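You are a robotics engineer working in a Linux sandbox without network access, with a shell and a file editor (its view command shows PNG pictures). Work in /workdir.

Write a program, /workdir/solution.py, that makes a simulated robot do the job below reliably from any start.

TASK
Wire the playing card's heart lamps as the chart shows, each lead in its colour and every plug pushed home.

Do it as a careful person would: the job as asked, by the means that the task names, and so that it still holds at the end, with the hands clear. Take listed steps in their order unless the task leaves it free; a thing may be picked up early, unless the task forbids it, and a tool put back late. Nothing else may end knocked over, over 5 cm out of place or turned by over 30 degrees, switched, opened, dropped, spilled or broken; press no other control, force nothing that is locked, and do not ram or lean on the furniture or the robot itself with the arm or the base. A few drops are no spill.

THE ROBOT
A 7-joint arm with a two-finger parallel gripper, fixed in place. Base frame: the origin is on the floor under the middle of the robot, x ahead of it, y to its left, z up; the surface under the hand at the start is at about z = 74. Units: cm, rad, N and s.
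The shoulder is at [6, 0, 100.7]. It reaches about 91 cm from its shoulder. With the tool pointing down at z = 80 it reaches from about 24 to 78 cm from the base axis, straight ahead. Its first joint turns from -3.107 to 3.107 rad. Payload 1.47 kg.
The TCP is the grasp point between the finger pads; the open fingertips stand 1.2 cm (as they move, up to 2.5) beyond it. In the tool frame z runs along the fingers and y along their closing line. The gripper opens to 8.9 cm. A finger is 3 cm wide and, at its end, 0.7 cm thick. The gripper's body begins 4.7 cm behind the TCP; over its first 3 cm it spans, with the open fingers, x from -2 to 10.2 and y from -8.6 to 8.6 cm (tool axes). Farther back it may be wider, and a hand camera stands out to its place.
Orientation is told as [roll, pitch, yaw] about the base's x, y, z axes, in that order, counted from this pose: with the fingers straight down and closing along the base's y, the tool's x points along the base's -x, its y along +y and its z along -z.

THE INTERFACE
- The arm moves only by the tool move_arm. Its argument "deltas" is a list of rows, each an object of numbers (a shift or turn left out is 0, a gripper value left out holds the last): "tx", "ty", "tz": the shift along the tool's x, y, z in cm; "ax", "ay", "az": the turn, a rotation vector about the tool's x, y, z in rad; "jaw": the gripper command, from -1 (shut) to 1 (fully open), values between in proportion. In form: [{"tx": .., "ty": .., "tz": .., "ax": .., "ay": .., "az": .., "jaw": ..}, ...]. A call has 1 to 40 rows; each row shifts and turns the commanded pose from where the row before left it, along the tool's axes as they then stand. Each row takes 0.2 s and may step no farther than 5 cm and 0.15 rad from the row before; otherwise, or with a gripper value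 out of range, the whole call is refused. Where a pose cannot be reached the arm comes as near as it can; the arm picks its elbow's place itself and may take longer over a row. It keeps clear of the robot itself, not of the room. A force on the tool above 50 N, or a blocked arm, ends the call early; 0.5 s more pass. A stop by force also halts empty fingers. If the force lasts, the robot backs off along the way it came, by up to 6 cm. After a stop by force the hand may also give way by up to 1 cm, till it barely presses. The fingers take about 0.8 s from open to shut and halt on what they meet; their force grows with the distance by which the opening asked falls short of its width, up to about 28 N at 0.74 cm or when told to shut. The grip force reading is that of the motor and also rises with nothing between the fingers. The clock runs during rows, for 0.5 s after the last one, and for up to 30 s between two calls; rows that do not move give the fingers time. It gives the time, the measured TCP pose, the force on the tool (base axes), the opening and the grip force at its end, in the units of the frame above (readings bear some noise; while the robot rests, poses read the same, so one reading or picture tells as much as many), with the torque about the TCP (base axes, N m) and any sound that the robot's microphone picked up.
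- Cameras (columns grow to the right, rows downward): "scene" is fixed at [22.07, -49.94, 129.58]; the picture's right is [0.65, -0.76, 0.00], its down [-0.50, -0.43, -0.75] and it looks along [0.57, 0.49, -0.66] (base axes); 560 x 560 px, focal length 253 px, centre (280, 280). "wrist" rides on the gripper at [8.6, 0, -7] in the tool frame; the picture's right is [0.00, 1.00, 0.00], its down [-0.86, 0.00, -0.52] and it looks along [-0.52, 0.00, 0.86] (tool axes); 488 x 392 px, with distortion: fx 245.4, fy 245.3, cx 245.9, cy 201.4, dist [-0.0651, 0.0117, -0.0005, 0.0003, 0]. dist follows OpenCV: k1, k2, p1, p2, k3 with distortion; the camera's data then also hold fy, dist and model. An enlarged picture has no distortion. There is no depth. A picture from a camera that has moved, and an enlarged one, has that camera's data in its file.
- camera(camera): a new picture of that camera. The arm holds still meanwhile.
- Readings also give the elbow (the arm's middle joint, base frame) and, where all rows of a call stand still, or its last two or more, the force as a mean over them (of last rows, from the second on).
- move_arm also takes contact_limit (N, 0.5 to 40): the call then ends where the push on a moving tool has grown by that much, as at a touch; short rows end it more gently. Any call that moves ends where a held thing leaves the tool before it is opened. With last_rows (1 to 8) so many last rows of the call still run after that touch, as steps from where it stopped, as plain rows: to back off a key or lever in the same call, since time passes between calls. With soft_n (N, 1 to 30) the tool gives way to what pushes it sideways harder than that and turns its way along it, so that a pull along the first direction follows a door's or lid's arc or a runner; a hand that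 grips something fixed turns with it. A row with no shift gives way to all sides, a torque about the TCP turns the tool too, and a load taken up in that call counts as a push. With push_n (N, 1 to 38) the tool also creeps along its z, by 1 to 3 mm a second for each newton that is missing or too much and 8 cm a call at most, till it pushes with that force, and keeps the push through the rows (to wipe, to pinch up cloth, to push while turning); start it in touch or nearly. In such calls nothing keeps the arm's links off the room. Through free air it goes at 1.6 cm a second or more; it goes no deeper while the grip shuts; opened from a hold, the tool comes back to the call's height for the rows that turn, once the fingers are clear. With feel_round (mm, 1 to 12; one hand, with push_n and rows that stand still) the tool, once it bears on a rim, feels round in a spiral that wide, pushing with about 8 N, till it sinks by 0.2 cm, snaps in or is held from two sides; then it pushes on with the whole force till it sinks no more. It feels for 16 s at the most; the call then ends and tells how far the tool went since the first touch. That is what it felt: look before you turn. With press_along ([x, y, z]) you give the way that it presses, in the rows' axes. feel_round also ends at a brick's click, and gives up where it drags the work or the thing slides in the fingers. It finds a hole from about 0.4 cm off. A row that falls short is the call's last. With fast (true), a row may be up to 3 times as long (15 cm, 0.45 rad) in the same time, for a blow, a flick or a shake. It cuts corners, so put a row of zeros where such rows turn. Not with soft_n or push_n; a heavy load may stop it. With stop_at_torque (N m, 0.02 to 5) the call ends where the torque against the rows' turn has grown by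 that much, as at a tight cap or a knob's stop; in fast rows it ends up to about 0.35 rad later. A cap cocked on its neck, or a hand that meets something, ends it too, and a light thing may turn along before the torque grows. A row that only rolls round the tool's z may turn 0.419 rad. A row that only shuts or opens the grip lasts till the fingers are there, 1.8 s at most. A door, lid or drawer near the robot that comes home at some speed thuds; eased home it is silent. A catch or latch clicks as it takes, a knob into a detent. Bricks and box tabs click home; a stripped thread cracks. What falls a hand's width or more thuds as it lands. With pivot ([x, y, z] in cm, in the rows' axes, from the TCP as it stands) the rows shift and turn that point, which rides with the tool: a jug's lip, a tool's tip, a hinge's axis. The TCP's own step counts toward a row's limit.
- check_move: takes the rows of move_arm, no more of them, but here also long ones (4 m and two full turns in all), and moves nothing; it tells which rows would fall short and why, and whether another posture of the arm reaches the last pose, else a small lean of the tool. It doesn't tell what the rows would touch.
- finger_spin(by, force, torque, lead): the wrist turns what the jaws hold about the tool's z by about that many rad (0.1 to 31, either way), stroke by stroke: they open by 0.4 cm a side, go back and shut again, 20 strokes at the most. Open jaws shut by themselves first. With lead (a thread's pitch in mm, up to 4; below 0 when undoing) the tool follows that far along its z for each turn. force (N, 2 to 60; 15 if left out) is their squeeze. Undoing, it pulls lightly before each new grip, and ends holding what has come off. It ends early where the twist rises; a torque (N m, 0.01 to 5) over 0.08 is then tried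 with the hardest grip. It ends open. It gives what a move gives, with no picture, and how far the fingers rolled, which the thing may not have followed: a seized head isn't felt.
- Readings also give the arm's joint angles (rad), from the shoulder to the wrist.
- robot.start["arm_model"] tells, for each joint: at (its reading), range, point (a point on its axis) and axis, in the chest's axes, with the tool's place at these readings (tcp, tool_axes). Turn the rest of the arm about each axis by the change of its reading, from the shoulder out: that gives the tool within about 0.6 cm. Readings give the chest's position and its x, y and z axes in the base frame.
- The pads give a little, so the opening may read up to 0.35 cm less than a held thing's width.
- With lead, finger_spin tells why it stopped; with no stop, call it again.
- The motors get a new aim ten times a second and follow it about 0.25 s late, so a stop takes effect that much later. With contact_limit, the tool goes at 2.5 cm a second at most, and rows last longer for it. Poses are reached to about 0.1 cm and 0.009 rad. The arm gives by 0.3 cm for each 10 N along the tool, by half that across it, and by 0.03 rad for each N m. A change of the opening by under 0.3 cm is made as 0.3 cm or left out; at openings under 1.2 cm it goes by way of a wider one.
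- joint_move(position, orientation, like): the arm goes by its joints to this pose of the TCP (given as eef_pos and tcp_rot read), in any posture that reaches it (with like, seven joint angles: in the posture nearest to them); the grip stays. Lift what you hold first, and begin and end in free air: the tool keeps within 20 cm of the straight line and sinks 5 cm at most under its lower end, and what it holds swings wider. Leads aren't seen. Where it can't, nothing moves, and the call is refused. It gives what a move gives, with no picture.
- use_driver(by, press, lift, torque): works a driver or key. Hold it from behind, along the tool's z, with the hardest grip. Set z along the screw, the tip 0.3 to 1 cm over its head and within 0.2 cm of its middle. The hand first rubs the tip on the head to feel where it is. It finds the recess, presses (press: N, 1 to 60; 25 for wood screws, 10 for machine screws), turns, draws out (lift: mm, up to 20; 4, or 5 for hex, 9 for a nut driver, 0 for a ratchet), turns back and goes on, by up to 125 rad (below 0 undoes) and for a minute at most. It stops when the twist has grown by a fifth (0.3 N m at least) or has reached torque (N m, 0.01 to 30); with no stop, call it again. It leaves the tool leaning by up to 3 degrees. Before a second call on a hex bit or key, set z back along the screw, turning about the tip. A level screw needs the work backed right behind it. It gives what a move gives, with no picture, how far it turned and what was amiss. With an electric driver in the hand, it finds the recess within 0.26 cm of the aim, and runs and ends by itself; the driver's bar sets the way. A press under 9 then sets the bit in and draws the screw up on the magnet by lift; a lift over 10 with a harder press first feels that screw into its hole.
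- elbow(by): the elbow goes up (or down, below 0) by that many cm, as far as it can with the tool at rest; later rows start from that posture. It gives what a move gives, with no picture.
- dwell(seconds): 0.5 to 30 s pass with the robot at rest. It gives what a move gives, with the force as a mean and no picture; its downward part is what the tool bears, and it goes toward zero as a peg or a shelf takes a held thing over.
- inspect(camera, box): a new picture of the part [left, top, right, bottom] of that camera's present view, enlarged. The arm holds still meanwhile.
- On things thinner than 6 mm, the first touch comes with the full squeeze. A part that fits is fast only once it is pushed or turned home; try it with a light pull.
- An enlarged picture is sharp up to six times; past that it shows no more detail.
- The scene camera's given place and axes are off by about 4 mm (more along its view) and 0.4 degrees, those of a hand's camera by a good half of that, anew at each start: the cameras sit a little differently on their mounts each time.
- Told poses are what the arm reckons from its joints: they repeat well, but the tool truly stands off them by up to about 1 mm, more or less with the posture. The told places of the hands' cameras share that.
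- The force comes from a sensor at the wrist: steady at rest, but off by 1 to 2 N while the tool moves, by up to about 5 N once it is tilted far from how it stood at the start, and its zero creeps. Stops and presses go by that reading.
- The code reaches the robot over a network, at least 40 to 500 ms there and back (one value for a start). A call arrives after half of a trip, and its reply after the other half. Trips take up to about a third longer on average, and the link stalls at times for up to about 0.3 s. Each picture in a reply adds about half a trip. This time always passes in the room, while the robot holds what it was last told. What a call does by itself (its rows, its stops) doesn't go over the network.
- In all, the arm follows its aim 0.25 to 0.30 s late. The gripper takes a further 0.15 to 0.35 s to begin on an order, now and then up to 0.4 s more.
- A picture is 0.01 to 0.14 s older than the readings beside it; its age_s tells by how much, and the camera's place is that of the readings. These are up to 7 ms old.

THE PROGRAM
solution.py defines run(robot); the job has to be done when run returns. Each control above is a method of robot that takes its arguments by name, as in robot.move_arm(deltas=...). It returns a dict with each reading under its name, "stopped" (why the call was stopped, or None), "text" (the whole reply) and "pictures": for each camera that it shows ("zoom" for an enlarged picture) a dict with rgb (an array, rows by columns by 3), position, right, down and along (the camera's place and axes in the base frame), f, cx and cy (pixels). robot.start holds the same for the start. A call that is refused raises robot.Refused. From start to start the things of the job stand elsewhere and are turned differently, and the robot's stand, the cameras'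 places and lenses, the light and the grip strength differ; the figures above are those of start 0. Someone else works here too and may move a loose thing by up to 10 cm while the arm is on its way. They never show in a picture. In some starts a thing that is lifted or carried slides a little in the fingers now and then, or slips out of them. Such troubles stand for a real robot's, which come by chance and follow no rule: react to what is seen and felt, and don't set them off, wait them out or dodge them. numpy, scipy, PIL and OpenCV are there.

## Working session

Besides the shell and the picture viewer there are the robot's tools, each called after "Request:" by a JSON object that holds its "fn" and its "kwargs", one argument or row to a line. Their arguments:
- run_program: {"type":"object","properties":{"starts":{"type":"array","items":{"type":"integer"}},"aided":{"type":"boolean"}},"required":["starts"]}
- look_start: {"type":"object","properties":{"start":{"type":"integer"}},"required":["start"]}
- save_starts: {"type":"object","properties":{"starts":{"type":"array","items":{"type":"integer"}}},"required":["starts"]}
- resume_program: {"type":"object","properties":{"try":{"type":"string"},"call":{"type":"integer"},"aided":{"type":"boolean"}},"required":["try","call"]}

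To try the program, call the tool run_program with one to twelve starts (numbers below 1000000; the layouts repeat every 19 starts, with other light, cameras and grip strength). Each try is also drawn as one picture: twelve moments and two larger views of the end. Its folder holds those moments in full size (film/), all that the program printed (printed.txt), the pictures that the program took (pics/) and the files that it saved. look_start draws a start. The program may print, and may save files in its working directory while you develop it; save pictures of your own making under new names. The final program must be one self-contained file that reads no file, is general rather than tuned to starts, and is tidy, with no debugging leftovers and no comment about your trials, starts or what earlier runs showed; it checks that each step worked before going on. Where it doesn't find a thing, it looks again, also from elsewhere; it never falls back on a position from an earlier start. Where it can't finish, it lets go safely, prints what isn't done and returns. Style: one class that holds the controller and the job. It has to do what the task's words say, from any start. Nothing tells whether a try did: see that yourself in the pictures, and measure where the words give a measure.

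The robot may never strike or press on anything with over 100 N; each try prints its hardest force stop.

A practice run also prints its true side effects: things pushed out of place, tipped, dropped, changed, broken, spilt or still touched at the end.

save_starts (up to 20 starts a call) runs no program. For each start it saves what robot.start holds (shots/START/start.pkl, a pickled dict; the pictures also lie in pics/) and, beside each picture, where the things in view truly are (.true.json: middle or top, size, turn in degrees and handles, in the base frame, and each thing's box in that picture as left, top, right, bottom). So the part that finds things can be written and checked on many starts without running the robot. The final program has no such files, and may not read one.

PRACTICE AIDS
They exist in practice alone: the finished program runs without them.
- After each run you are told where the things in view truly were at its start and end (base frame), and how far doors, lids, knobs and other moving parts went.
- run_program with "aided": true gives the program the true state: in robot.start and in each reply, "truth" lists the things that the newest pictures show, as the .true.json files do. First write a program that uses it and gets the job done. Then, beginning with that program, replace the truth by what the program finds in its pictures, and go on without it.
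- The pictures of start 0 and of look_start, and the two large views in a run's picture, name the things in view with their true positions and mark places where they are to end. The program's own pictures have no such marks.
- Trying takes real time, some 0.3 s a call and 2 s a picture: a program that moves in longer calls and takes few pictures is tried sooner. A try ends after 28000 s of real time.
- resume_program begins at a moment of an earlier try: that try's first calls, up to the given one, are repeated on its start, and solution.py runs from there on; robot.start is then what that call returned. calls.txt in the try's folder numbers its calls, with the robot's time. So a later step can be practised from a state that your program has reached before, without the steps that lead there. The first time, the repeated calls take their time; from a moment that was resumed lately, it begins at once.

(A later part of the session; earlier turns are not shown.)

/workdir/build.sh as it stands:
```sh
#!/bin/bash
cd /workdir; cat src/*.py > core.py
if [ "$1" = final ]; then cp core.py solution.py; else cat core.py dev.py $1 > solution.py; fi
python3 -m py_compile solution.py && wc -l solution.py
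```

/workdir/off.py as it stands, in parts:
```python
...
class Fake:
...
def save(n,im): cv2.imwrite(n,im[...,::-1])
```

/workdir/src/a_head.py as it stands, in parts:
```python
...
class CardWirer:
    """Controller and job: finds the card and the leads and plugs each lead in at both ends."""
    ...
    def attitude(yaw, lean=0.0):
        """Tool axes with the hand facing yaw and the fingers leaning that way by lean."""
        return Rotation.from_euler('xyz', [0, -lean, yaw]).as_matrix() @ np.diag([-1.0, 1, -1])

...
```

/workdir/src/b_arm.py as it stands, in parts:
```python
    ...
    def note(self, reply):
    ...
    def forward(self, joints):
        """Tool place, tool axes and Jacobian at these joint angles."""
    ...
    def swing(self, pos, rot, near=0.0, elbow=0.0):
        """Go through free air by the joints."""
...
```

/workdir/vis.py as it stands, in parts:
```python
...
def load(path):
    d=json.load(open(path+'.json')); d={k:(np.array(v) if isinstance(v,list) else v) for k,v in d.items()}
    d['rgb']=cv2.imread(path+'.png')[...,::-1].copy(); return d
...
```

View /workdir/runs/013_start14/film.png

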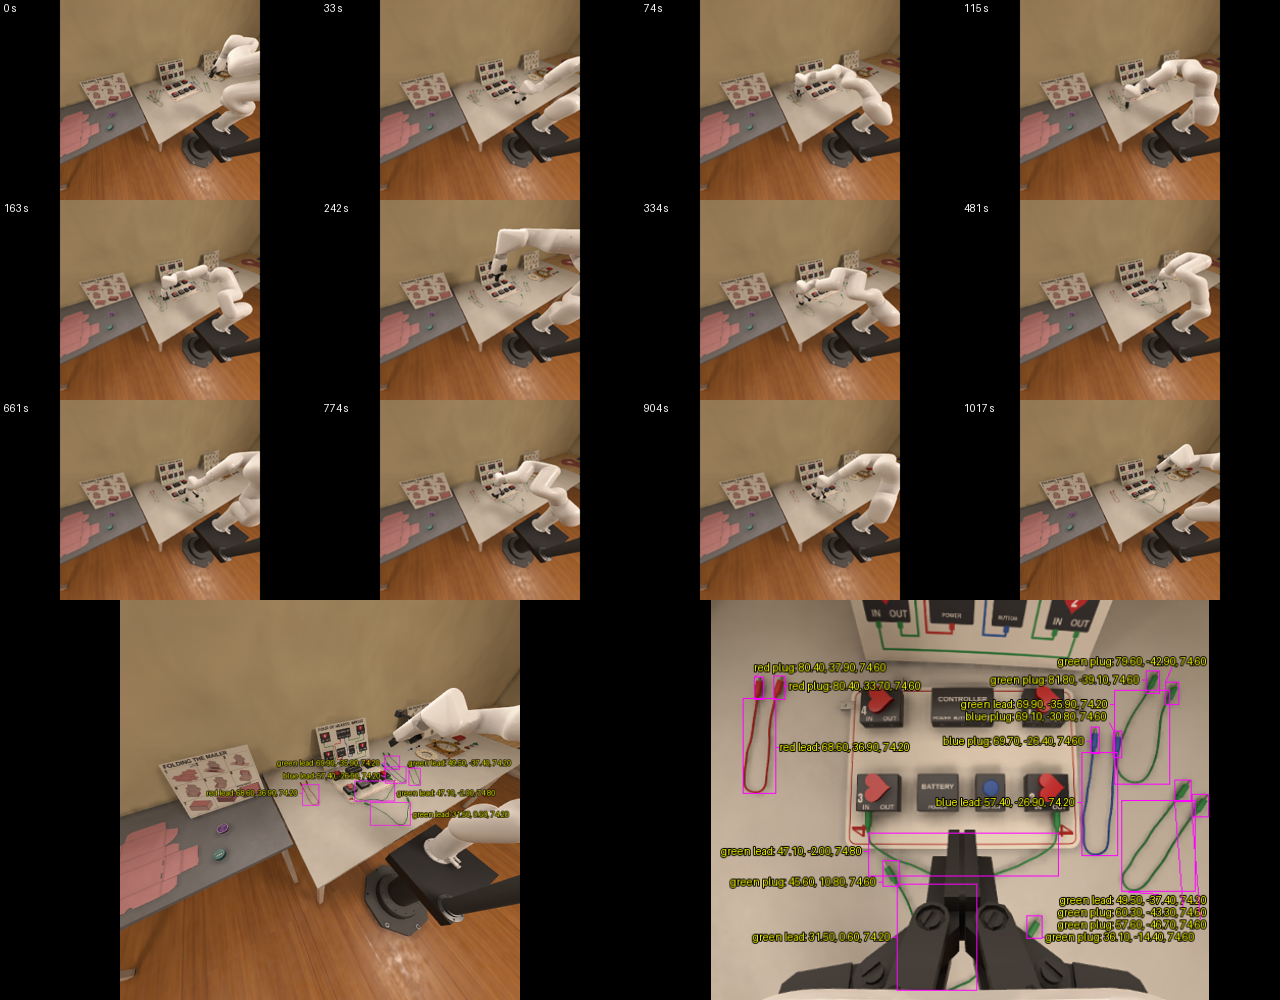

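```bash
cd /workdir; cat >> off.py <<'EOF'
def shots(run,start):
    f=open(f'/workdir/runs/{run}_start{start}/shots.pkl','rb'); out=[]
    while True:
        try: d=pickle.load(f)
        except Exception: return out
        out.append(d)
def getpic(d):
    return Item(rgb=cv2.imdecode(d['jpg'],1).astype(np.float32),f=d['f'],centre=d['centre'],eye=d['eye'],axes=d['axes'])
def state(d,start=0):
    w=CardWirer(Fake(start%19)); w.pos,w.rot,w.white,w.table,w.card,w.seated=d['pos'],d['rot'],d['white'],d['table'],d['card'],d['seated']
    w.held=Item(**d['held']) if d['held'] else None; w.opening=1.15; return w
def gam(p): return (255*(p.rgb/255.)**0.75).astype(np.uint8).copy()
def sheet(ims,cols,scale=1,name='/workdir/tmp/m.png'):
    h=max(i.shape[0] for i in ims); w=max(i.shape[1] for i in ims)
    ims=[np.pad(i,((0,h-i.shape[0]),(0,w-i.shape[1]),(0,0))) for i in ims]; ims+=[ims[0]*0]*(-len(ims)%cols)
    im=np.vstack([np.hstack(ims[i:i+cols]) for i in range(0,len(ims),cols)])
    save(name,cv2.resize(im,None,fx=scale,fy=scale,interpolation=cv2.INTER_AREA))
def label(im,t): cv2.putText(im,str(t),(4,18),0,.6,(255,0,255),2); return im
EOF
cat > pv.py <<'EOF'
# pv.py run start cols scale n...
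from off import *
S=shots(sys.argv[1],sys.argv[2]); sheet([label(gam(getpic(S[int(n)])),n) for n in sys.argv[5:]],int(sys.argv[3]),float(sys.argv[4]))
EOF
python3 - <<'EOF'
from off import *
S=shots('013',5)
for n in list(range(0,5))+list(range(20,30)):
    d=S[n]; print(n,np.round(d['rot'].T@(d['eye']-d['pos']),3),np.round(d['axes'][2]@d['rot'],4))
EOF
sed -n 1,12p runs/013_start5/calls.txt | cut -c1-200; python3 pv.py 013 5 3 1 20 21 22 23 25 26
```

```text
0 [ 8.606 -0.047 -6.977] [-5.169e-01  3.000e-04  8.560e-01]
1 [ 8.606 -0.047 -6.977] [-5.169e-01  3.000e-04  8.560e-01]
2 [ 8.598 -0.042 -6.97 ] [-0.5159  0.0022  0.8566]
3 [ 8.598 -0.042 -6.97 ] [-0.516   0.0022  0.8565]
4 [ 8.61  -0.041 -6.99 ] [-5.173e-01  8.000e-04  8.558e-01]
20 [ 8.595  0.198 -7.393] [-5.174e-01 -6.000e-04  8.558e-01]
21 [ 8.558  0.199 -7.368] [-0.5173 -0.0022  0.8558]
22 [ 8.574  0.203 -7.424] [-0.5184 -0.0017  0.8551]
23 [ 8.598  0.214 -7.372] [-0.5182 -0.0019  0.8553]
24 [ 8.546  0.199 -7.382] [-0.5167 -0.002   0.8562]
25 [ 8.579  0.244 -7.377] [-0.5169 -0.0023  0.856 ]
26 [ 8.663  0.198 -7.37 ] [-5.166e-01 -2.000e-04  8.562e-01]
27 [ 8.573  0.225 -7.361] [-0.5179 -0.0009  0.8555]
28 [ 8.568  0.207 -7.388] [-0.5172 -0.0013  0.8559]
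29 [ 8.593  0.211 -7.371] [-5.170e-01 -7.000e-04  8.561e-01]
1 1.8 s move_arm
2 5.5 s joint_move
3 6.6 s dwell
4 6.7 s inspect
5 6.9 s inspect
6 8.9 s joint_move
7 10.0 s dwell
8 10.1 s inspect
9 10.3 s inspect
10 13.5 s joint_move
11 16.0 s move_arm
12 17.1 s dwell
```

View /workdir/tmp/m.png

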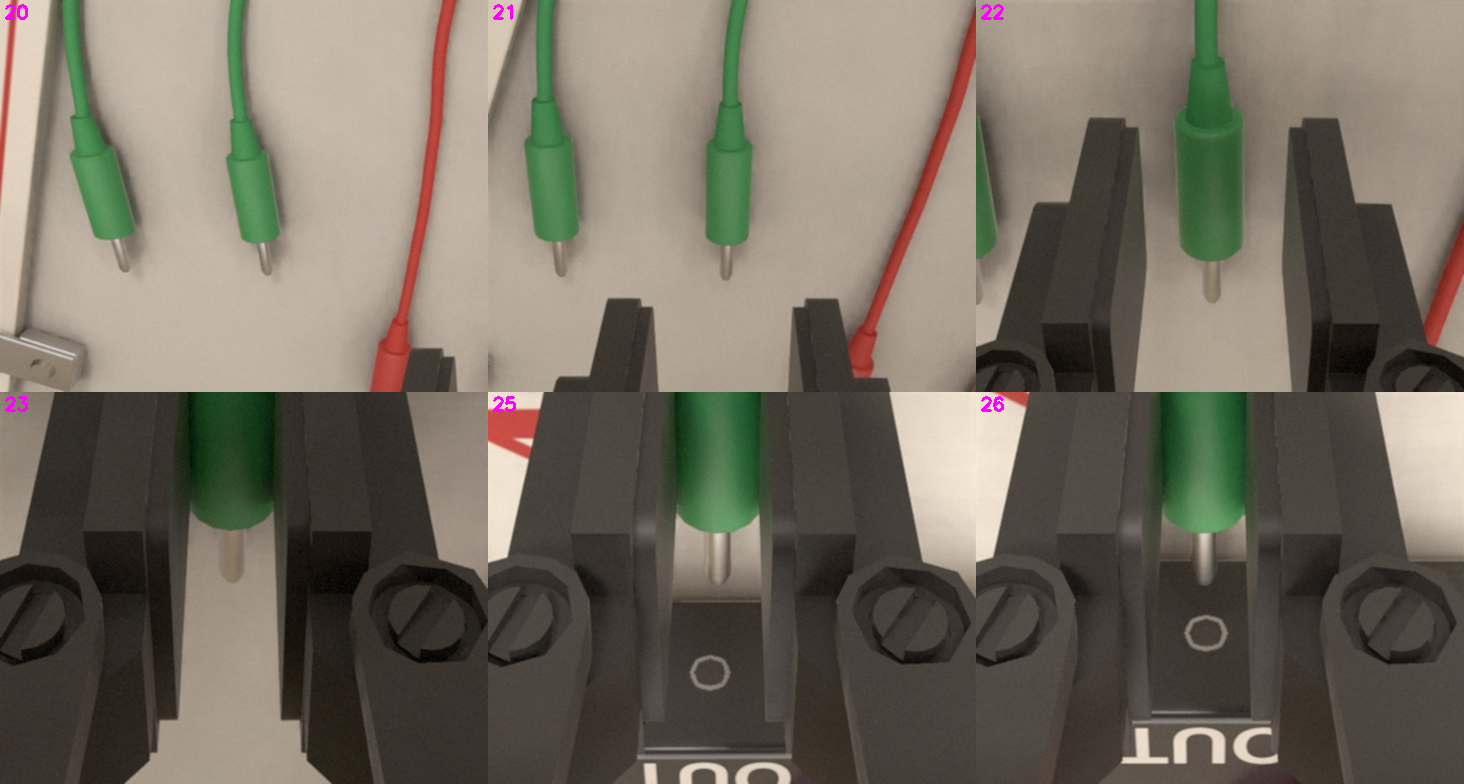

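```bash
cd /workdir; cat > x2.py <<'EOF'
def main(robot):
    w=CardWirer(robot)
    def pr(t,o):
        w.note(o); s=f"{t:8s} {o['clock']} {o['eef_pos']} {o['tcp_rot']} fk {np.round(w.forward(w.joints)[0]-w.pos,2)}"
        for p in o.get('pictures',{}).values(): s+=f" cam {np.round(w.rot.T@(np.array(p['position'])-w.pos),3)} {np.round(p['position'],3)}"
        print(s)
    w.swing(np.array([40.,0,84]),w.attitude(np.pi)); pr('swing',w.reply)
    for k in range(2):
        pr('insp',robot.inspect(camera='wrist',box=[200,200,300,300]))
        pr('dwell',robot.dwell(seconds=1))
        pr('insp',robot.inspect(camera='wrist',box=[200,200,300,300]))
        pr('still',robot.move_arm(deltas=[{'tx':0.}]))
        pr('insp',robot.inspect(camera='wrist',box=[200,200,300,300]))
        pr('+1',robot.move_arm(deltas=[{'tx':1.}]))
        pr('insp',robot.inspect(camera='wrist',box=[200,200,300,300]))
        pr('-1',robot.move_arm(deltas=[{'tx':-1.},{},{},{}]))
DEV_MAIN=main
EOF
./build.sh x2.py
```

```text
1244 solution.py
```

Request:
{"fn": "run_program", "kwargs": {
  "starts": [5]
}}

```text
start 5: the program crashed; ended at 4 s after 2 calls; force stops 0; side effects: none; picture: runs/014_start5/film.png
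truly, at the start (base frame, cm): red lead middle [60.0, 26.0, 74.2]; red plug middle [71.3, 30.1, 74.6], turned -80.0 degrees; red plug middle [72.1, 25.8, 74.6], turned -80.0 degrees; blue lead middle [52.6, -39.7, 74.2]; blue plug middle [64.0, -35.0, 74.6], turned -58.0 degrees; green lead middle [65.7, -41.0, 74.3]; green plug middle [77.1, -39.7, 74.6], turned -66.0 degrees; green lead middle [59.1, -47.3, 74.3]; green plug middle [70.8, -46.2, 74.6], turned -100.0 degrees; green plug middle [71.3, -51.1, 74.6], turned -97.0 degrees; green lead middle [56.6, 16.3, 74.2]; green plug middle [67.5, 20.1, 74.6], turned -67.0 degrees; green plug middle [69.2, 16.0, 74.6], turned -67.0 degrees; green lead middle [52.9, 35.6, 74.2]; green plug middle [65.0, 37.4, 74.6], turned -92.0 degrees; green plug middle [64.9, 33.0, 74.6], turned -92.0 degrees
truly, at the end (base frame, cm): red lead middle [60.0, 26.0, 74.2]; blue lead middle [52.6, -39.7, 74.2]; blue plug middle [64.0, -35.0, 74.6], turned -58.0 degrees; green lead middle [65.7, -41.0, 74.3]; green plug middle [77.1, -39.7, 74.6], turned -66.0 degrees; green lead middle [59.1, -47.3, 74.3]; green plug middle [70.8, -46.2, 74.6], turned -100.0 degrees; green plug middle [71.3, -51.1, 74.6], turned -97.0 degrees; green lead middle [56.6, 16.3, 74.2]
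swing    3.7 [40.03, -0.0, 84.01] [0.0, -0.002, -3.142] fk [-0.    0.02  0.  ]
Traceback (most recent call last):
  File "solution.py", line 1224, in run
    try: DEV_MAIN(Count())
         ~~~~~~~~^^^^^^^^^
  File "solution.py", line 1236, in main
    pr('insp',robot.inspect(camera='wrist',box=[200,200,300,300]))
    ~~^^^^^^^^^^^^^^^^^^^^^^^^^^^^^^^^^^^^^^^^^^^^^^^^^^^^^^^^^^^^
  File "solution.py", line 1231, in pr
    w.note(o); s=f"{t:8s} {o['clock']} {o['eef_pos']} {o['tcp_rot']} fk {np.round(w.forward(w.joints)[0]-w.pos,2)}"
    ~~~~~~^^^
  File "solution.py", line 129, in note
    self.pos = np.array(reply['eef_pos'], float)
                        ~~~~~^^^^^^^^^^^
KeyError: 'eef_pos'
```

```bash
cd /workdir && ls && cat build.sh && cat dev.py && wc -l src/*.py && cat src/a_head.py src/b_arm.py
```

```text
__pycache__
base.py
build.sh
core.py
dev.py
ex1.py
ex2.py
ex3.py
ex4.py
ex5.py
ex6.py
ex7.py
ex8.py
kin.py
lg.sh
mont.py
off.py
pics
pv.py
runs
scan
shots
solution.py
src
start0
t1.py
t2.py
t3.py
t4.py
t5.py
t6.py
t7.py
tmp
vis.py
x1.py
x2.py
#!/bin/bash
cd /workdir; cat src/*.py > core.py
if [ "$1" = final ]; then cp core.py solution.py; else cat core.py dev.py $1 > solution.py; fi
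python3 -m py_compile solution.py && wc -l solution.py

# ---- development wrapper ----
import pickle,time,traceback
_plain=run
def run(robot):
    L=open('log.txt','w'); W=CardWirer; st=dict(n=0,depth=0,pics=[])
    def log(*a): L.write(' '.join(str(x) for x in a)+'\n'); L.flush()
    def fmt(v):
        if isinstance(v,np.ndarray): return '<rot %.2f %.2f>'%(W.yaw_of(v),np.arcsin(-v[2,0])) if v.shape==(3,3) else (str(np.round(v,2).tolist()) if v.size<9 else '<arr>')
        if isinstance(v,(float,np.floating)): return '%.3f'%v
        if isinstance(v,Item):
            if hasattr(v,'rgb'): return '<pic %s>'%getattr(v,'n','')
            return '{'+' '.join(k+'='+(fmt(x) if k not in('mate','end') else (fmt(x.pos) if x else 'None')) for k,x in vars(v).items() if k not in('course',))+'}'
        if isinstance(v,(list,tuple)): return '('+','.join(fmt(x) for x in v)+')'
        if callable(v): return '<f>'
        return str(v)
    def wrap(name,state=False,enter=False):
        f=getattr(W,name)
        def g(s,*a,**k):
            ind='  '*st['depth']
            if enter: log('%.0f'%s.reply['clock'],ind+'>'+name,*[fmt(x) for x in a]); st['depth']+=1
            try: r=f(s,*a,**k)
            except W.Failed as e: log('%.0f'%s.reply['clock'],ind+'!'+name,e); raise
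            finally: st['depth']-=enter
            if not enter or r is not None:
                log('%.0f'%s.reply['clock'],ind+name,*([] if enter else [fmt(x) for x in a]+[f'{x}={fmt(y)}' for x,y in k.items()]),'->',fmt(r),
                    *(['@',fmt(s.pos),'F',fmt(s.force),'o',s.opening,'j',fmt(s.joints[[2,6]]),str(s.reply['stopped'] or '')[:50],'SNAP' if 'snap' in s.reply['text'] else '','#%d'%st['n']] if state else []))
            if name in('find_pin',): log('   held',fmt(s.held))
            return r
        setattr(W,name,g)
    for n in 'find_card calibrate connect search pick drag set_down deliver insert recover push_home let_go'.split(): wrap(n,enter=True)
    for n in 'move swing grip touch'.split(): wrap(n,state=True)
    for n in DEV_PLAIN: wrap(n)
    sh=W.shoot
    def shoot(s,box):
        p=sh(s,box); p.n=len(st['pics']); st['pics'].append(1)
        pickle.dump(dict(f=p.f,centre=p.centre,eye=p.eye,axes=p.axes,pos=s.pos,rot=s.rot,white=s.white,table=s.table,card=s.card,seated=dict(s.seated),held=None if s.held is None else {k:v for k,v in vars(s.held).items() if k!='end'},jpg=cv2.imencode('.png',p.rgb.astype(np.uint8))[1]),PK); PK.flush()
        return p
    PK=open('shots.pkl','wb'); W.shoot=shoot
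    class Count:
        Refused=robot.Refused; start=robot.start
        def __getattr__(s,n):
            def f(**k): st['n']+=1; return getattr(robot,n)(**k)
            return f
    dm=W.draw_map
    def draw_map(s,pics): log('   map from pics',[p.n for p in pics]); return dm(s,pics)
    W.draw_map=draw_map
    t=time.time()
    try: DEV_MAIN(Count())
    finally: log('real %.0f s'%(time.time()-t))
DEV_PLAIN='match_card fit_fingers find_leads choose route fit_plug find_rim find_pin find_ring plan_drag find_cable plug_room'.split()
DEV_MAIN=_plain
  124 src/a_head.py
  129 src/b_arm.py
  179 src/c_cam.py
  170 src/d_leads.py
  326 src/e_pick.py
  125 src/f_insert.py
  122 src/g_job.py
 1175 total
"""Wire the heart lamps of the playing card as its chart shows.

Lengths are in cm, angles in rad, forces in N, and places in the robot's base frame.
"""
from types import SimpleNamespace as Item

import cv2
import numpy as np
from scipy import ndimage, optimize
from scipy.spatial.transform import Rotation


class CardWirer:
    """Controller and job: finds the card and the leads and plugs each lead in at both ends."""

    # The chart: each lead's colour and the two sockets that it joins, in working order.
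    CHART = (('green', '2 OUT', '3 IN'), ('green', '3 OUT', '4 IN'), ('green', '2 IN', '1 OUT'),
             ('red', 'battery', 'controller POWER'), ('blue', 'button', 'controller BUTTON'),
             ('green', '1 IN', 'controller OUT'))

    # The card in its own frame: the origin is on the table under the middle of the front
    # modules' socket faces, x points into the sockets and y to the left.
    SOCKETS = {'3 IN': (0, 16.2), '3 OUT': (0, 12.6), 'battery': (0, 4.2), 'button': (0, -4.7),
               '2 IN': (0, -12.6), '2 OUT': (0, -16.2), '4 IN': (15.6, 16.2),
               'controller POWER': (15.6, 3.6), 'controller BUTTON': (15.6, 0),
               'controller OUT': (15.6, -3.6), '1 IN': (15.6, -12.6), '1 OUT': (15.6, -16.2)}
    MODULES = ((0, 14.4, 6.8), (0, 4.2, 6.8), (0, -4.7, 4.8), (0, -14.4, 6.8),
               (15.6, 14.4, 6.8), (15.6, 0, 10.8), (15.6, -14.4, 6.8))     # face x, y, width
    MODULE_DEPTH, MODULE_TOP, SOCKET_HEIGHT = 6.2, 3.6, 2.0
    CARD_X, CARD_Y, CARD_TOP = (-6.8, 22.4), 20.2, 0.6
    RING = {'red': 0.36, 'green': 0.26, 'blue': 0.26}       # radius of the ring round a socket

    # A lead. A plug's place is the middle of its body; its axis points towards its pin.
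    CABLE, BODY, RADIUS, BOOT = 40.0, 2.8, 0.6, 1.2
    PIN = {'red': 1.0, 'green': 1.4, 'blue': 1.4}
    CHANNEL = {'red': 0, 'green': 1, 'blue': 2}
    TINT = {'red': 0.5, 'green': 0.24, 'blue': 0.33}        # its channel's lead over the others

    # The robot.
    FINGER = 2.54               # fingertips beyond the TCP when they hold a plug
    EYE = np.array([8.6, 0.0, -7.0])
    WRIST_LIMIT, ELBOW_LIMIT = 2.92, 1.3
    REACH = 70.5                # from the shoulder, at table height with the fingers down
    AHEAD = 0.55                # a held plug's middle lies this far ahead of the TCP
    UP = np.array([0.0, 0.0, 1.0])
    CELL = 0.1                  # side of a map cell

    class Failed(Exception):
        """A step did not work."""

    def __init__(self, robot):
        self.robot = robot
        self.note(robot.start)
        model, chest = robot.start['arm_model'], np.array(robot.start['chest position'])
        self.arm = Item(at=np.array(model['at']), range=np.array(model['range']),
                        points=np.array(model['point']) + chest,
                        axes=np.array([self.unit(a) for a in model['axis']]),
                        tcp=np.array(model['tcp']) + chest, tool=np.array(model['tool_axes']).T)
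        self.shoulder = self.arm.points[1]
        self.table = 74.0               # as stated; refined by touch
        self.eye_shift = np.zeros(3)    # error of the wrist camera's told place, in tool axes
        self.white = np.ones(3)
        self.card = None
        self.seated = {}                # socket -> colour of the plug in it
        self.map = None
        self.held = None                # the plug in the fingers
        self.tried = []                 # places where a grip has failed

    # ------------------------------------------------------------------ geometry

    @staticmethod
    def unit(vector):
        return np.asarray(vector, float) / np.linalg.norm(vector, axis=-1, keepdims=True)

    @staticmethod
    def wrap(angle):
        return (angle + np.pi) % (2 * np.pi) - np.pi

    @staticmethod
    def heading(yaw, rise=0.0):
        return np.stack(np.broadcast_arrays(np.cos(yaw) * np.cos(rise),
                                            np.sin(yaw) * np.cos(rise), np.sin(rise)), -1)

    @staticmethod
    def attitude(yaw, lean=0.0):
        """Tool axes with the hand facing yaw and the fingers leaning that way by lean."""
        return Rotation.from_euler('xyz', [0, -lean, yaw]).as_matrix() @ np.diag([-1.0, 1, -1])

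    @staticmethod
    def yaw_of(rot):
        return np.arctan2(-rot[0, 1], rot[1, 1])

    def bearing(self, points):
        return np.arctan2(points[..., 1] - self.shoulder[1], points[..., 0] - self.shoulder[0])

    def radius(self, points):
        return np.linalg.norm(points[..., :2] - self.shoulder[:2], axis=-1)

    def from_card(self, x, y, z=0.0, card=None):
        cx, cy, yaw = self.card if card is None else card
        c, s = np.cos(yaw), np.sin(yaw)
        return np.stack(np.broadcast_arrays(cx + c * x - s * y, cy + s * x + c * y,
                                            self.table + z), -1)

    def to_card(self, points):
        cx, cy, yaw = self.card
        x, y = points[..., 0] - cx, points[..., 1] - cy
        return np.cos(yaw) * x + np.sin(yaw) * y, np.cos(yaw) * y - np.sin(yaw) * x

    def socket(self, name):
        return self.from_card(*self.SOCKETS[name], self.SOCKET_HEIGHT)

    def off_card(self, points):
        """Distance of points from the card; negative on it."""
        x, y = self.to_card(points)
        return np.maximum(np.maximum(self.CARD_X[0] - x, x - self.CARD_X[1]), abs(y) - self.CARD_Y)

    def off_modules(self, points):
        """Distance of points from the nearest module; negative over one."""
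        x, y = self.to_card(points)
        return np.min([np.maximum(np.maximum(face - x, x - face - self.MODULE_DEPTH),
                                  abs(y - middle) - width / 2)
                       for face, middle, width in self.MODULES], 0)

    # ------------------------------------------------------------------ arm

    def note(self, reply):
        self.reply = reply
        self.pos = np.array(reply['eef_pos'], float)
        self.rot = Rotation.from_euler('xyz', reply['tcp_rot']).as_matrix() @ self.attitude(0)
        self.joints = np.array(reply['joint angles'], float)
        self.force = np.array(reply['force'], float)
        self.opening = reply['opening']
        return reply

    def forward(self, joints):
        """Tool place, tool axes and Jacobian at these joint angles."""
        turn, shift, points, axes = np.eye(3), np.zeros(3), [], []
        for point, axis, angle in zip(self.arm.points, self.arm.axes, joints - self.arm.at):
            points.append(turn @ point + shift)
            axes.append(turn @ axis)
            step = cv2.Rodrigues(axes[-1] * angle)[0]
            turn, shift = step @ turn, step @ (shift - points[-1]) + points[-1]
        pos = turn @ self.arm.tcp + shift
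        jacobian = np.vstack([np.cross(axes, pos - np.array(points)).T, 30 * np.array(axes).T])
        return pos, turn @ self.arm.tool, jacobian

    def inverse(self, pos, rot, joints, fixed):
        """Joint angles for a pose, with one joint left as it is; None if there are none."""
        joints, free = np.array(joints, float), np.arange(7) != fixed
        for _ in range(40):
            at, axes, jacobian = self.forward(joints)
            error = np.r_[pos - at, 30 * Rotation.from_matrix(rot @ axes.T).as_rotvec()]
            if np.linalg.norm(error) < 0.02:
                return joints
            jacobian = jacobian[:, free]
            step = jacobian.T @ np.linalg.solve(jacobian @ jacobian.T + 0.5 * np.eye(6), error)
            joints[free] += step * min(1, 0.3 / abs(step).max())
        return None

    def wrist_angle(self, pos, rot, near=0.0):
        """The last joint's angle for a pose with the elbow upright: the value nearest to near."""
        return near + self.wrap(np.pi + self.bearing(pos) - self.yaw_of(rot) - near)

    def posture(self, pos, rot, near=0.0, elbow=0.0):
        """Joint angles for a pose, with the wrist wound as near to near as the pose allows.

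        The elbow swings out by elbow, or as much farther as keeps the last joint off its
        stop. Gives None where that is not enough or the pose is out of reach.
        """
        guess = [self.bearing(pos), 0.4, 0, 1.5, 0, 1.2, self.wrist_angle(pos, rot, near)]
        joints = self.inverse(pos, rot, guess, 2)
        for roll in np.linspace(0, elbow, int(abs(elbow) / 0.25) + 1)[1:]:
            if joints is not None:
                joints[2] = roll
                joints = self.inverse(pos, rot, joints, 2)
        while joints is not None and abs(joints[6]) > self.WRIST_LIMIT + 1e-6:
            joints[6] = np.sign(joints[6]) * max(self.WRIST_LIMIT, abs(joints[6]) - 0.08)
            joints = self.inverse(pos, rot, joints, 6)
            if joints is not None and abs(joints[2]) > self.ELBOW_LIMIT:
                return None
        if joints is None or joints[3] < 0.35:
            return None
        inside = (joints > self.arm.range[:, 0] + 0.05) & (joints < self.arm.range[:, 1] - 0.05)
        return joints if inside.all() else None

    def swing(self, pos, rot, near=0.0, elbow=0.0):
        """Go through free air by the joints."""
        joints = self.posture(pos, rot, near, elbow)
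        if joints is None:
            joints = self.posture(pos, rot, near)
        if joints is None:
            raise self.Failed('a pose is out of reach')
        angles = Rotation.from_matrix(rot @ self.attitude(0)).as_euler('xyz')
        try:
            reply = self.robot.joint_move(position=pos.tolist(), orientation=angles.tolist(),
                                          like=joints.tolist())
        except self.robot.Refused as refusal:
            raise self.Failed(f'a move was refused: {refusal}') from refusal
        if self.note(reply)['stopped'] or np.linalg.norm(self.pos - pos) > 1:
            raise self.Failed('a move fell short')

    def move(self, pos, rot=None, step=4.0, limit=None, rest=0):
        """Go in a straight line, step cm a row; tells whether the move ran to its end."""
        rot = self.rot if rot is None else rot
        shift, turn = pos - self.pos, Rotation.from_matrix(self.rot.T @ rot).as_rotvec()
        count = int(max(np.linalg.norm(shift) / step, np.linalg.norm(turn) / 0.12)) + 1
        rows = []
        for row in range(count):
            axes = self.rot @ Rotation.from_rotvec(turn * row / count).as_matrix()
            values = np.r_[axes.T @ shift, turn] / count
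            rows.append(dict(zip(('tx', 'ty', 'tz', 'ax', 'ay', 'az'), values.tolist())))
        rows += [{'tx': 0.0}] * rest
        guard = {} if limit is None else {'contact_limit': float(limit)}
        for first in range(0, len(rows), 40):
            if self.note(self.robot.move_arm(deltas=rows[first:first + 40], **guard))['stopped']:
                return False
        return True

    def settle(self, pos, rot, within=0.05):
        """Go to a near pose and take out what is left of the error."""
        for _ in range(4):
            self.move(pos, rot, step=0.5, limit=8)
            if abs(self.pos - pos).max() < within:
                return
        if abs(self.pos - pos).max() > 0.3:
            raise self.Failed('something is in the way')

    def touch(self, way, distance, force=2.0):
        """Creep along way till the tool bears on something; tells whether it does."""
        goal, rot, free = self.pos + way * distance, self.rot, self.feel()
        for _ in range(5):
            arrived = self.move(goal, rot, step=0.1, limit=force)
            if (free - self.feel()) @ way > 0.7:
                return True
            if arrived:
                return False
        return True

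    def lift(self, height):
        """Go straight up till the fingertips are that high over the table."""
        rise = self.table + self.FINGER + height - self.pos[2]
        if rise > 0.3:
            self.move(self.pos + [0, 0, rise], step=1.5, limit=10)

    def grip(self, width):
        self.note(self.robot.move_arm(deltas=[{'jaw': float(np.clip(width / 4.45 - 1, -1, 1))}]))

    def feel(self):
        """The force on the tool at rest."""
        self.note(self.robot.dwell(seconds=0.5))
        return self.force
```

```bash
cd /workdir && cat src/c_cam.py src/d_leads.py
```

```text
    # ------------------------------------------------------------------ pictures

    def shoot(self, box):
        """An enlarged picture of a part of the wrist camera's view."""
        reply = self.robot.inspect(camera='wrist', box=[int(round(edge)) for edge in box])
        picture = reply['pictures']['zoom']
        return Item(rgb=np.asarray(picture['rgb'], np.float32), f=picture['f'],
                    centre=np.array([picture['cx'], picture['cy']]),
                    eye=np.array(picture['position']) + self.rot @ self.eye_shift,
                    axes=np.array([picture['right'], picture['down'], picture['along']]))

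    def shoot_at(self, point, zoom):
        """A picture round a point in the room."""
        x, y, z = self.rot.T @ (point - self.pos) - self.EYE
        depth = max(0.855 * z - 0.518 * x, 1)
        half = np.array([244, 196]) / zoom
        middle = np.array([246, 201]) + 245 * np.array([y, -0.855 * x - 0.518 * z]) / depth
        middle = np.clip(middle, half, np.array([488, 392]) - half)
        return self.shoot(np.r_[middle - half, middle + half])

    @staticmethod
    def project(picture, points):
        """Pixel places of points, with pixel centres at whole numbers."""
        seen = (points - picture.eye) @ picture.axes.T
        return picture.f * seen[..., :2] / np.maximum(seen[..., 2:], 1e-3) + picture.centre - 0.5

    @staticmethod
    def ray(picture, pixel):
        return np.r_[(pixel + 0.5 - picture.centre) / picture.f, 1] @ picture.axes

    def sample(self, picture, points, image=None):
        """The picture's values at a grid of points in the room."""
        pixels = self.project(picture, points).astype(np.float32)
        return cv2.remap(picture.rgb if image is None else image, pixels, None, cv2.INTER_LINEAR)

    def tint(self, rgb, colour):
        """How far the colour's channel leads the other two in a white-balanced picture."""
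        channel = self.CHANNEL[colour]
        return rgb[..., channel] - np.maximum(rgb[..., channel - 1], rgb[..., channel - 2])

    def chroma(self, picture, colour):
        """A close picture as 1 where it has the colour and 0 where not, whatever the light."""
        rgb = cv2.GaussianBlur(picture.rgb / self.white.astype(np.float32), (0, 0), 1.0)
        share = self.tint(rgb, colour) / (rgb.max(-1) + 0.08)
        return np.clip(share / (0.8 * self.TINT[colour]) - 0.2, 0, 1)

    def contrast(self, picture, image, points, outward):
        """How much greater the image is just inside of outline points than just outside."""
        pixels = self.project(picture, np.stack([points - outward, points + outward]))
        inside, outside = ndimage.map_coordinates(image, [pixels[..., 1], pixels[..., 0]],
                                                  order=1, mode='nearest')
        return inside - outside

    @staticmethod
    def soften(picture, image, width, point):
        """The image blurred by a width in cm, as seen at the distance of a point."""
        return cv2.GaussianBlur(image, (0, 0), width * picture.f / np.linalg.norm(point - picture.eye))

    @staticmethod
    def grid(*ranges):
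        return np.stack(np.meshgrid(*ranges, indexing='ij'), -1).reshape(-1, len(ranges))

    @staticmethod
    def polish(score, start, steps):
        """The best values near start for a score that takes rows of values."""
        simplex = np.vstack([start, start + np.diag(steps)])
        result = optimize.minimize(lambda values: -score(values[None])[0], start, method='Nelder-Mead',
                                   options=dict(initial_simplex=simplex, xatol=2e-3, fatol=1e-4))
        return result.x, -result.fun

    def overview(self, y):
        """Pictures of the table from one eye, high over the line y."""
        eye = np.array([54.0, y, self.table + 45])
        self.lift(11)
        self.grip(0)
        pictures = []
        for lean in (0, 0.63):
            rot = self.attitude(np.pi, -lean)
            self.swing(eye - rot @ self.EYE, rot)
            self.feel()
            pictures += [self.shoot((left, 0, left + 280, 225)) for left in (0, 208)]
        return pictures

    def mosaic(self, pictures, height):
        """The pictures laid onto a level plane: its points, its colours and where it is seen."""
        eye = pictures[0].eye
        x, y = np.meshgrid(np.arange(20, 90, self.CELL), eye[1] + np.arange(-44, 44, self.CELL),
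                           indexing='ij')
        points = np.stack([x, y, np.full_like(x, self.table + height)], -1)
        rgb, best = np.zeros(points.shape, np.float32), np.zeros(x.shape)
        for picture in pictures:
            pixels = self.project(picture, points)
            inset = np.minimum(pixels, np.array(picture.rgb.shape[1::-1]) - 1 - pixels).min(-1)
            better = inset > best
            rgb[better], best[better] = self.sample(picture, points)[better], inset[better]
        return points, rgb, best > 0

    # ------------------------------------------------------------------ card

    def silhouettes(self, card, eye, corner, shape):
        """The modules as the eye would see them, on a mosaic at the height of their tops."""
        image = np.zeros(shape, np.float32)
        for face, middle, width in self.MODULES:
            x, y, z = np.meshgrid([face, face + self.MODULE_DEPTH],
                                  [middle - width / 2, middle + width / 2],
                                  [self.CARD_TOP, self.MODULE_TOP])
            box = self.from_card(x, y, z, card).reshape(-1, 3) - eye
            flat = eye + box * (self.table + self.MODULE_TOP - eye[2]) / box[:, 2:]
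            cells = (flat - corner)[:, 1::-1] / self.CELL
            cv2.fillConvexPoly(image, cv2.convexHull(np.int32(cells * 16)), 1, shift=4)
        return image

    def match_card(self, pictures):
        """The card's pose by its dark modules, and how well they match."""
        points, rgb, seen = self.mosaic(pictures, self.MODULE_TOP)
        self.white = np.median(rgb[seen], 0)
        dark = np.clip(2.2 - 3 * (rgb / self.white).min(-1), 0, 1) * seen
        dark = cv2.morphologyEx(dark.astype(np.float32), cv2.MORPH_CLOSE, np.ones((5, 5)))
        card, score = np.array([pictures[0].eye[0], pictures[0].eye[1], 0.0]), 0
        for turns in (np.arange(-0.4, 0.41, 0.04), np.arange(-0.03, 0.031, 0.005)):
            corner, trials = np.r_[card[:2] - [8, 25], 0], []
            for yaw in card[2] + turns:
                model = self.silhouettes(np.r_[card[:2], yaw], pictures[0].eye, corner, (370, 500))
                _, match, _, cell = cv2.minMaxLoc(cv2.matchTemplate(dark, model,
                                                                    cv2.TM_CCOEFF_NORMED))
                trials.append((match, *(points[cell[1], cell[0], :2] + [8, 25]), yaw))
            score, *card = max(trials)
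            card = np.array(card)
        return card, score

    def find_card(self):
        for y in (0, 20, -20, 0):
            pictures = self.overview(y)
            card, score = self.match_card(pictures)
            if score > 0.7:
                self.card = card
                self.draw_map(pictures)
                return
        raise self.Failed('the card was not found')

    def fit_fingers(self, picture, opening):
        """The shift of the camera that lays the fingertips onto their outline, and the fit."""
        half = opening / 2
        marks = [((1.55, side * (half + y), 2.4), (0, 0, 1)) for side in (-1, 1)
                 for y in (0.3, 0.37, 0.45, 0.53, 0.6)]
        marks += [((1.55, side * (half + 0.7), z), (0, side, 0)) for side in (-1, 1)
                  for z in (1.4, 1.6, 1.8, 2.0, 2.2)]
        points = self.pos + np.array([point for point, _ in marks]) @ self.rot.T
        outward = np.array([way for _, way in marks]) @ self.rot.T
        grey = picture.rgb.max(-1)
        dark = np.clip(1.6 - 2 * grey / np.percentile(grey, 70), 0, 1)

        def score(shifts, gap=0.05, image=self.soften(picture, dark, 0.04, points[0])):
            moved = points - (shifts @ self.rot.T)[:, None]
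            return self.contrast(picture, image, moved, gap * outward).mean(-1)

        shifts = self.grid(*[np.arange(-0.8, 0.81, 0.08)] * 3)
        return self.polish(score, shifts[score(shifts, 0.08).argmax()], [0.05] * 3)

    def calibrate(self):
        """Over bare table: find the camera's true place by the fingers, then feel the table."""
        spots = self.grid(np.arange(36, 42), np.arange(-15, 16), [self.table])
        spots = spots[np.argsort(-np.minimum(self.on_map(self.room(), spots), 12)
                                 + 0.01 * abs(spots[:, 1] - self.card[1]))]
        rot = self.attitude(np.pi)
        for height in (11, 8, 14):
            self.swing(spots[0] + self.UP * (self.FINGER + height), rot)
            self.grip(4.0)
            opening = np.mean([self.note(self.robot.dwell(seconds=0.5))['opening'] for _ in range(4)])
            shift, fit = self.fit_fingers(self.shoot((146, 190, 346, 350)), opening)
            if fit > 0.4:
                self.eye_shift = self.eye_shift + shift
                break
        self.grip(2.2)
        self.move(spots[0] + self.UP * (self.FINGER + 1.5), rot, step=0.5, limit=5)
        if not self.touch(-self.UP, 4):
            raise self.Failed('the table was not felt')
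        self.table = self.pos[2] - self.FINGER

    # ------------------------------------------------------------------ leads

    def draw_map(self, pictures):
        """A map of how much of each cell is covered by a lead of each colour."""
        points, rgb, seen = self.mosaic(pictures, 0.4)
        rgb = rgb / self.white.astype(np.float32)
        coarse = cv2.resize(rgb.min(-1), None, fx=0.2, fy=0.2, interpolation=cv2.INTER_AREA)
        light = ndimage.gaussian_filter(ndimage.grey_closing(coarse, 21), 2)
        light = np.maximum(cv2.resize(light, seen.shape[::-1]), 0.35)
        x, y = self.to_card(points)
        behind = (x > self.CARD_X[1] + 4.5) & (abs(y) < self.CARD_Y + 2) | (x > self.CARD_X[1] + 9.5)
        wide, cover = cv2.getStructuringElement(cv2.MORPH_ELLIPSE, (25, 25)), {}
        for colour in self.CHANNEL:
            tint = cv2.GaussianBlur(self.tint(rgb, colour) / light, (0, 0), 0.7)
            tint = np.clip(tint / self.TINT[colour], 0, 1)
            cover[colour] = cv2.morphologyEx(tint, cv2.MORPH_TOPHAT, wide) * (seen & ~behind)
        bare = cv2.medianBlur(np.uint8(np.clip(rgb.min(-1) * 128, 0, 255)), 5) > 128 * 0.42
        self.map = Item(corner=points[0, 0], eye=pictures[0].eye, cover=cover, bare=bare & seen)

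    def on_map(self, image, points):
        cells = (points[..., :2] - self.map.corner[:2]) / self.CELL
        return ndimage.map_coordinates(image, np.moveaxis(cells, -1, 0), order=1)

    def as_mapped(self, point):
        """Where a raised point shows on the map."""
        eye = self.map.eye
        return eye + (point - eye) * (self.map.corner[2] - eye[2]) / (point[2] - eye[2])

    def plug_kernel(self, yaw):
        """Weights that score a plug's body, its boot and the free room beside and before it."""
        x, y = np.mgrid[-35:36, -35:36] * self.CELL
        along = x * np.cos(yaw) + y * np.sin(yaw)
        side = abs(y * np.cos(yaw) - x * np.sin(yaw))
        parts = ((0.7, (abs(along) < 1.3) & (side < 0.5) & (side > 0.25)),
                 (0.1, (abs(along) < 1.3) & (side < 0.25)),
                 (0.2, (abs(along + 2.3) < 0.8) & (side < 0.2)),
                 (-0.5, (abs(along) < 1.4) & (abs(side - 1.0) < 0.2)),
                 (-0.2, (abs(along + 2.5) < 0.5) & (abs(side - 0.7) < 0.2)),
                 (-0.5, (abs(along - 2.3) < 0.5) & (side < 0.5)))
        return sum(weight * part / part.sum() for weight, part in parts).astype(np.float32)

    def find_plugs(self, colour):
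        """The loose plugs of a colour on the map."""
        cover = self.map.cover[colour]
        thick = ndimage.uniform_filter(cover, 9)
        kernels = [(yaw, self.plug_kernel(yaw)) for yaw in np.arange(-np.pi, np.pi, np.pi / 30)]
        padded, trials = np.pad(cover, 45), []
        while thick.max() > 0.62 and len(trials) < 60:
            row, column = np.unravel_index(thick.argmax(), thick.shape)
            thick[max(row - 10, 0):row + 11, max(column - 10, 0):column + 11] = 0
            patch, best = padded[row:row + 91, column:column + 91], (-1,)
            for yaw, kernel in kernels:
                _, score, _, cell = cv2.minMaxLoc(cv2.matchTemplate(patch, kernel, cv2.TM_CCORR))
                best = max(best, (score, row + cell[1] - 10, column + cell[0] - 10, yaw))
            trials.append(best)
        plugs = []
        taken = [self.seated_end(name) for name in self.seated]
        for score, row, column, yaw in sorted(trials, reverse=True):
            pos = self.map.corner + [row * self.CELL, column * self.CELL, 0]
            if score > 0.5 and not any(self.overlaps(pos, other) for other in taken + plugs):
                plugs.append(Item(colour=colour, pos=pos, yaw=yaw, score=score, socket=None))
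        return plugs

    def overlaps(self, pos, plug):
        along, across = (self.heading(plug.yaw + np.array([0, np.pi / 2])) @ (pos - plug.pos))
        return -3.2 < along < 2.4 and abs(across) < 0.95

    def seated_end(self, name):
        pos = self.socket(name) - self.heading(self.card[2]) * self.BODY / 2
        return Item(colour=self.seated[name], pos=self.as_mapped(pos), yaw=self.card[2],
                    score=1.0, socket=name)

    def trace(self, start, ends):
        """Follow the cable from a plug; gives the cheapest course to each end that it meets,
        and the first stretch of it that is plain to see.

        Courses are scored by how well they keep on the colour, how little they bend and
        how near their length comes to a lead's.
        """
        step, turns = 0.5, np.array([0, .05, -.05, .12, -.12, .22, -.22, .34, -.34, .5, -.5])
        ridge = ndimage.gaussian_filter(self.map.cover[start.colour], 1.0)
        tail = self.BODY / 2 + self.BOOT
        place = (start.pos - tail * self.heading(start.yaw))[None, :2] + np.outer(
            [-0.2, 0, 0.2], self.heading(start.yaw + np.pi / 2)[:2])
        yaw, cost, bend = np.full(3, start.yaw + np.pi), np.zeros(3), np.zeros(3)
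        layers, found, sure = [(place, None)], {}, 1
        for count in range(1, int((self.CABLE + 5) / step)):
            parent = np.repeat(np.arange(len(yaw)), len(turns))
            turn = np.tile(turns, len(yaw))
            yaw = yaw[parent] + turn
            place = place[parent] + step * np.c_[np.cos(yaw), np.sin(yaw)]
            miss = 1 - np.minimum(self.on_map(ridge, place) / 0.7, 1)
            cost = cost[parent] + 1.5 * miss ** 2 + 3 * turn ** 2 + 4 * (turn - bend[parent]) ** 2
            order = np.argsort(cost)
            key = np.c_[place / 0.15, self.wrap(yaw) / 0.12].round() @ [1e7, 1e3, 1]
            keep = order[np.sort(np.unique(key[order], return_index=True)[1])[:700]]
            place, yaw, cost, bend = place[keep], yaw[keep], cost[keep], turn[keep]
            layers.append((place, parent[keep]))
            sure = count if cost[0] < 8 and count * step < 25 else sure
            short = self.CABLE - count * step
            for index, end in enumerate(ends):
                slack = 3.0 if (start.socket or end.socket) and short > 0 else 1.0
                gap = np.linalg.norm(place - (end.pos - tail * self.heading(end.yaw))[:2], axis=1)
                total = (cost + 4 * gap ** 2 + 6 * self.wrap(yaw - end.yaw) ** 2
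                         + min(0.5 * (short / slack) ** 2, 10 + abs(short)))
                if end is not start and total.min() < found.get(index, (60,))[0]:
                    found[index] = (total.min(), count, total.argmin())

        def course(count, node):
            nodes = []
            for places, parents in layers[count::-1]:
                nodes.append(places[node])
                node = None if parents is None else parents[node]
            return np.array(nodes[::-1])

        return ({index: (total, course(count, node)) for index, (total, count, node) in found.items()},
                course(sure, 0))

    def pairings(self, indices, costs):
        """Every way to pair ends, with its cost; the diagonal holds the cost of staying single."""
        if not indices:
            return [(0.0, [])]
        first, rest = indices[0], indices[1:]
        ways = [(cost + costs[first, first], pairs) for cost, pairs in self.pairings(rest, costs)]
        for other in rest:
            if costs[first, other] < costs[first, first] + costs[other, other]:
                ways += [(cost + costs[first, other], pairs + [(first, other)])
                         for cost, pairs in self.pairings([i for i in rest if i != other], costs)]
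        return ways

    def find_leads(self, colour, anchor=None):
        """The ends of a colour on the map, each with its mate and its cable's course.

        anchor names the socket that holds a lead by one end. An end's margin is low
        where another pairing explains the map nearly as well.
        """
        ends = self.find_plugs(colour)[:9] + ([self.seated_end(anchor)] if anchor else [])
        costs, courses = np.full((len(ends), len(ends)), np.inf), {}
        for first, end in enumerate(ends):
            costs[first, first] = np.interp(end.score, [0.5, 0.8], [0, 22])
            found, end.course = self.trace(end, ends)
            end.mate, end.margin = None, 0.0
            for other, (cost, course) in found.items():
                if cost < costs[first, other]:
                    costs[first, other] = costs[other, first] = cost
                    courses[first, other], courses[other, first] = course, course[::-1]
        ways = sorted(self.pairings(list(range(len(ends))), costs))
        for pair in ways[0][1]:
            margin = next(cost for cost, pairs in ways if pair not in pairs) - ways[0][0]
            for first, other in (pair, pair[::-1]):
                ends[first].mate, ends[first].course = ends[other], courses[first, other]
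                ends[first].margin, ends[first].cost = margin, costs[pair]
        return [end for end in ends if end.mate or end.score > 0.75]

    def room(self, own=None):
        """A map of the distance to the nearest lead, leaving out the lead of the end own."""
        taken = np.uint8(np.max(list(self.map.cover.values()), 0) > 0.45)
        if own:
            mine = np.zeros_like(taken)
            strokes = [(own.course, 1.0)] + [
                (end.pos[:2] + np.outer([-2.0, 1.2], self.heading(end.yaw)[:2]), 1.8)
                for end in (own, own.mate) if end]
            for line, width in strokes:
                cells = np.int32((line - self.map.corner[:2])[:, ::-1] / self.CELL + 0.5)
                cv2.polylines(mine, [cells], False, 1, int(width / self.CELL))
            others = [cover for colour, cover in self.map.cover.items() if colour != own.colour]
            taken[(mine > 0) & (np.max(others, 0) < 0.45)] = 0
        taken = cv2.morphologyEx(taken, cv2.MORPH_OPEN, np.ones((2, 2), np.uint8))
        return cv2.distanceTransform(1 - taken, cv2.DIST_L2, 5) * self.CELL
```

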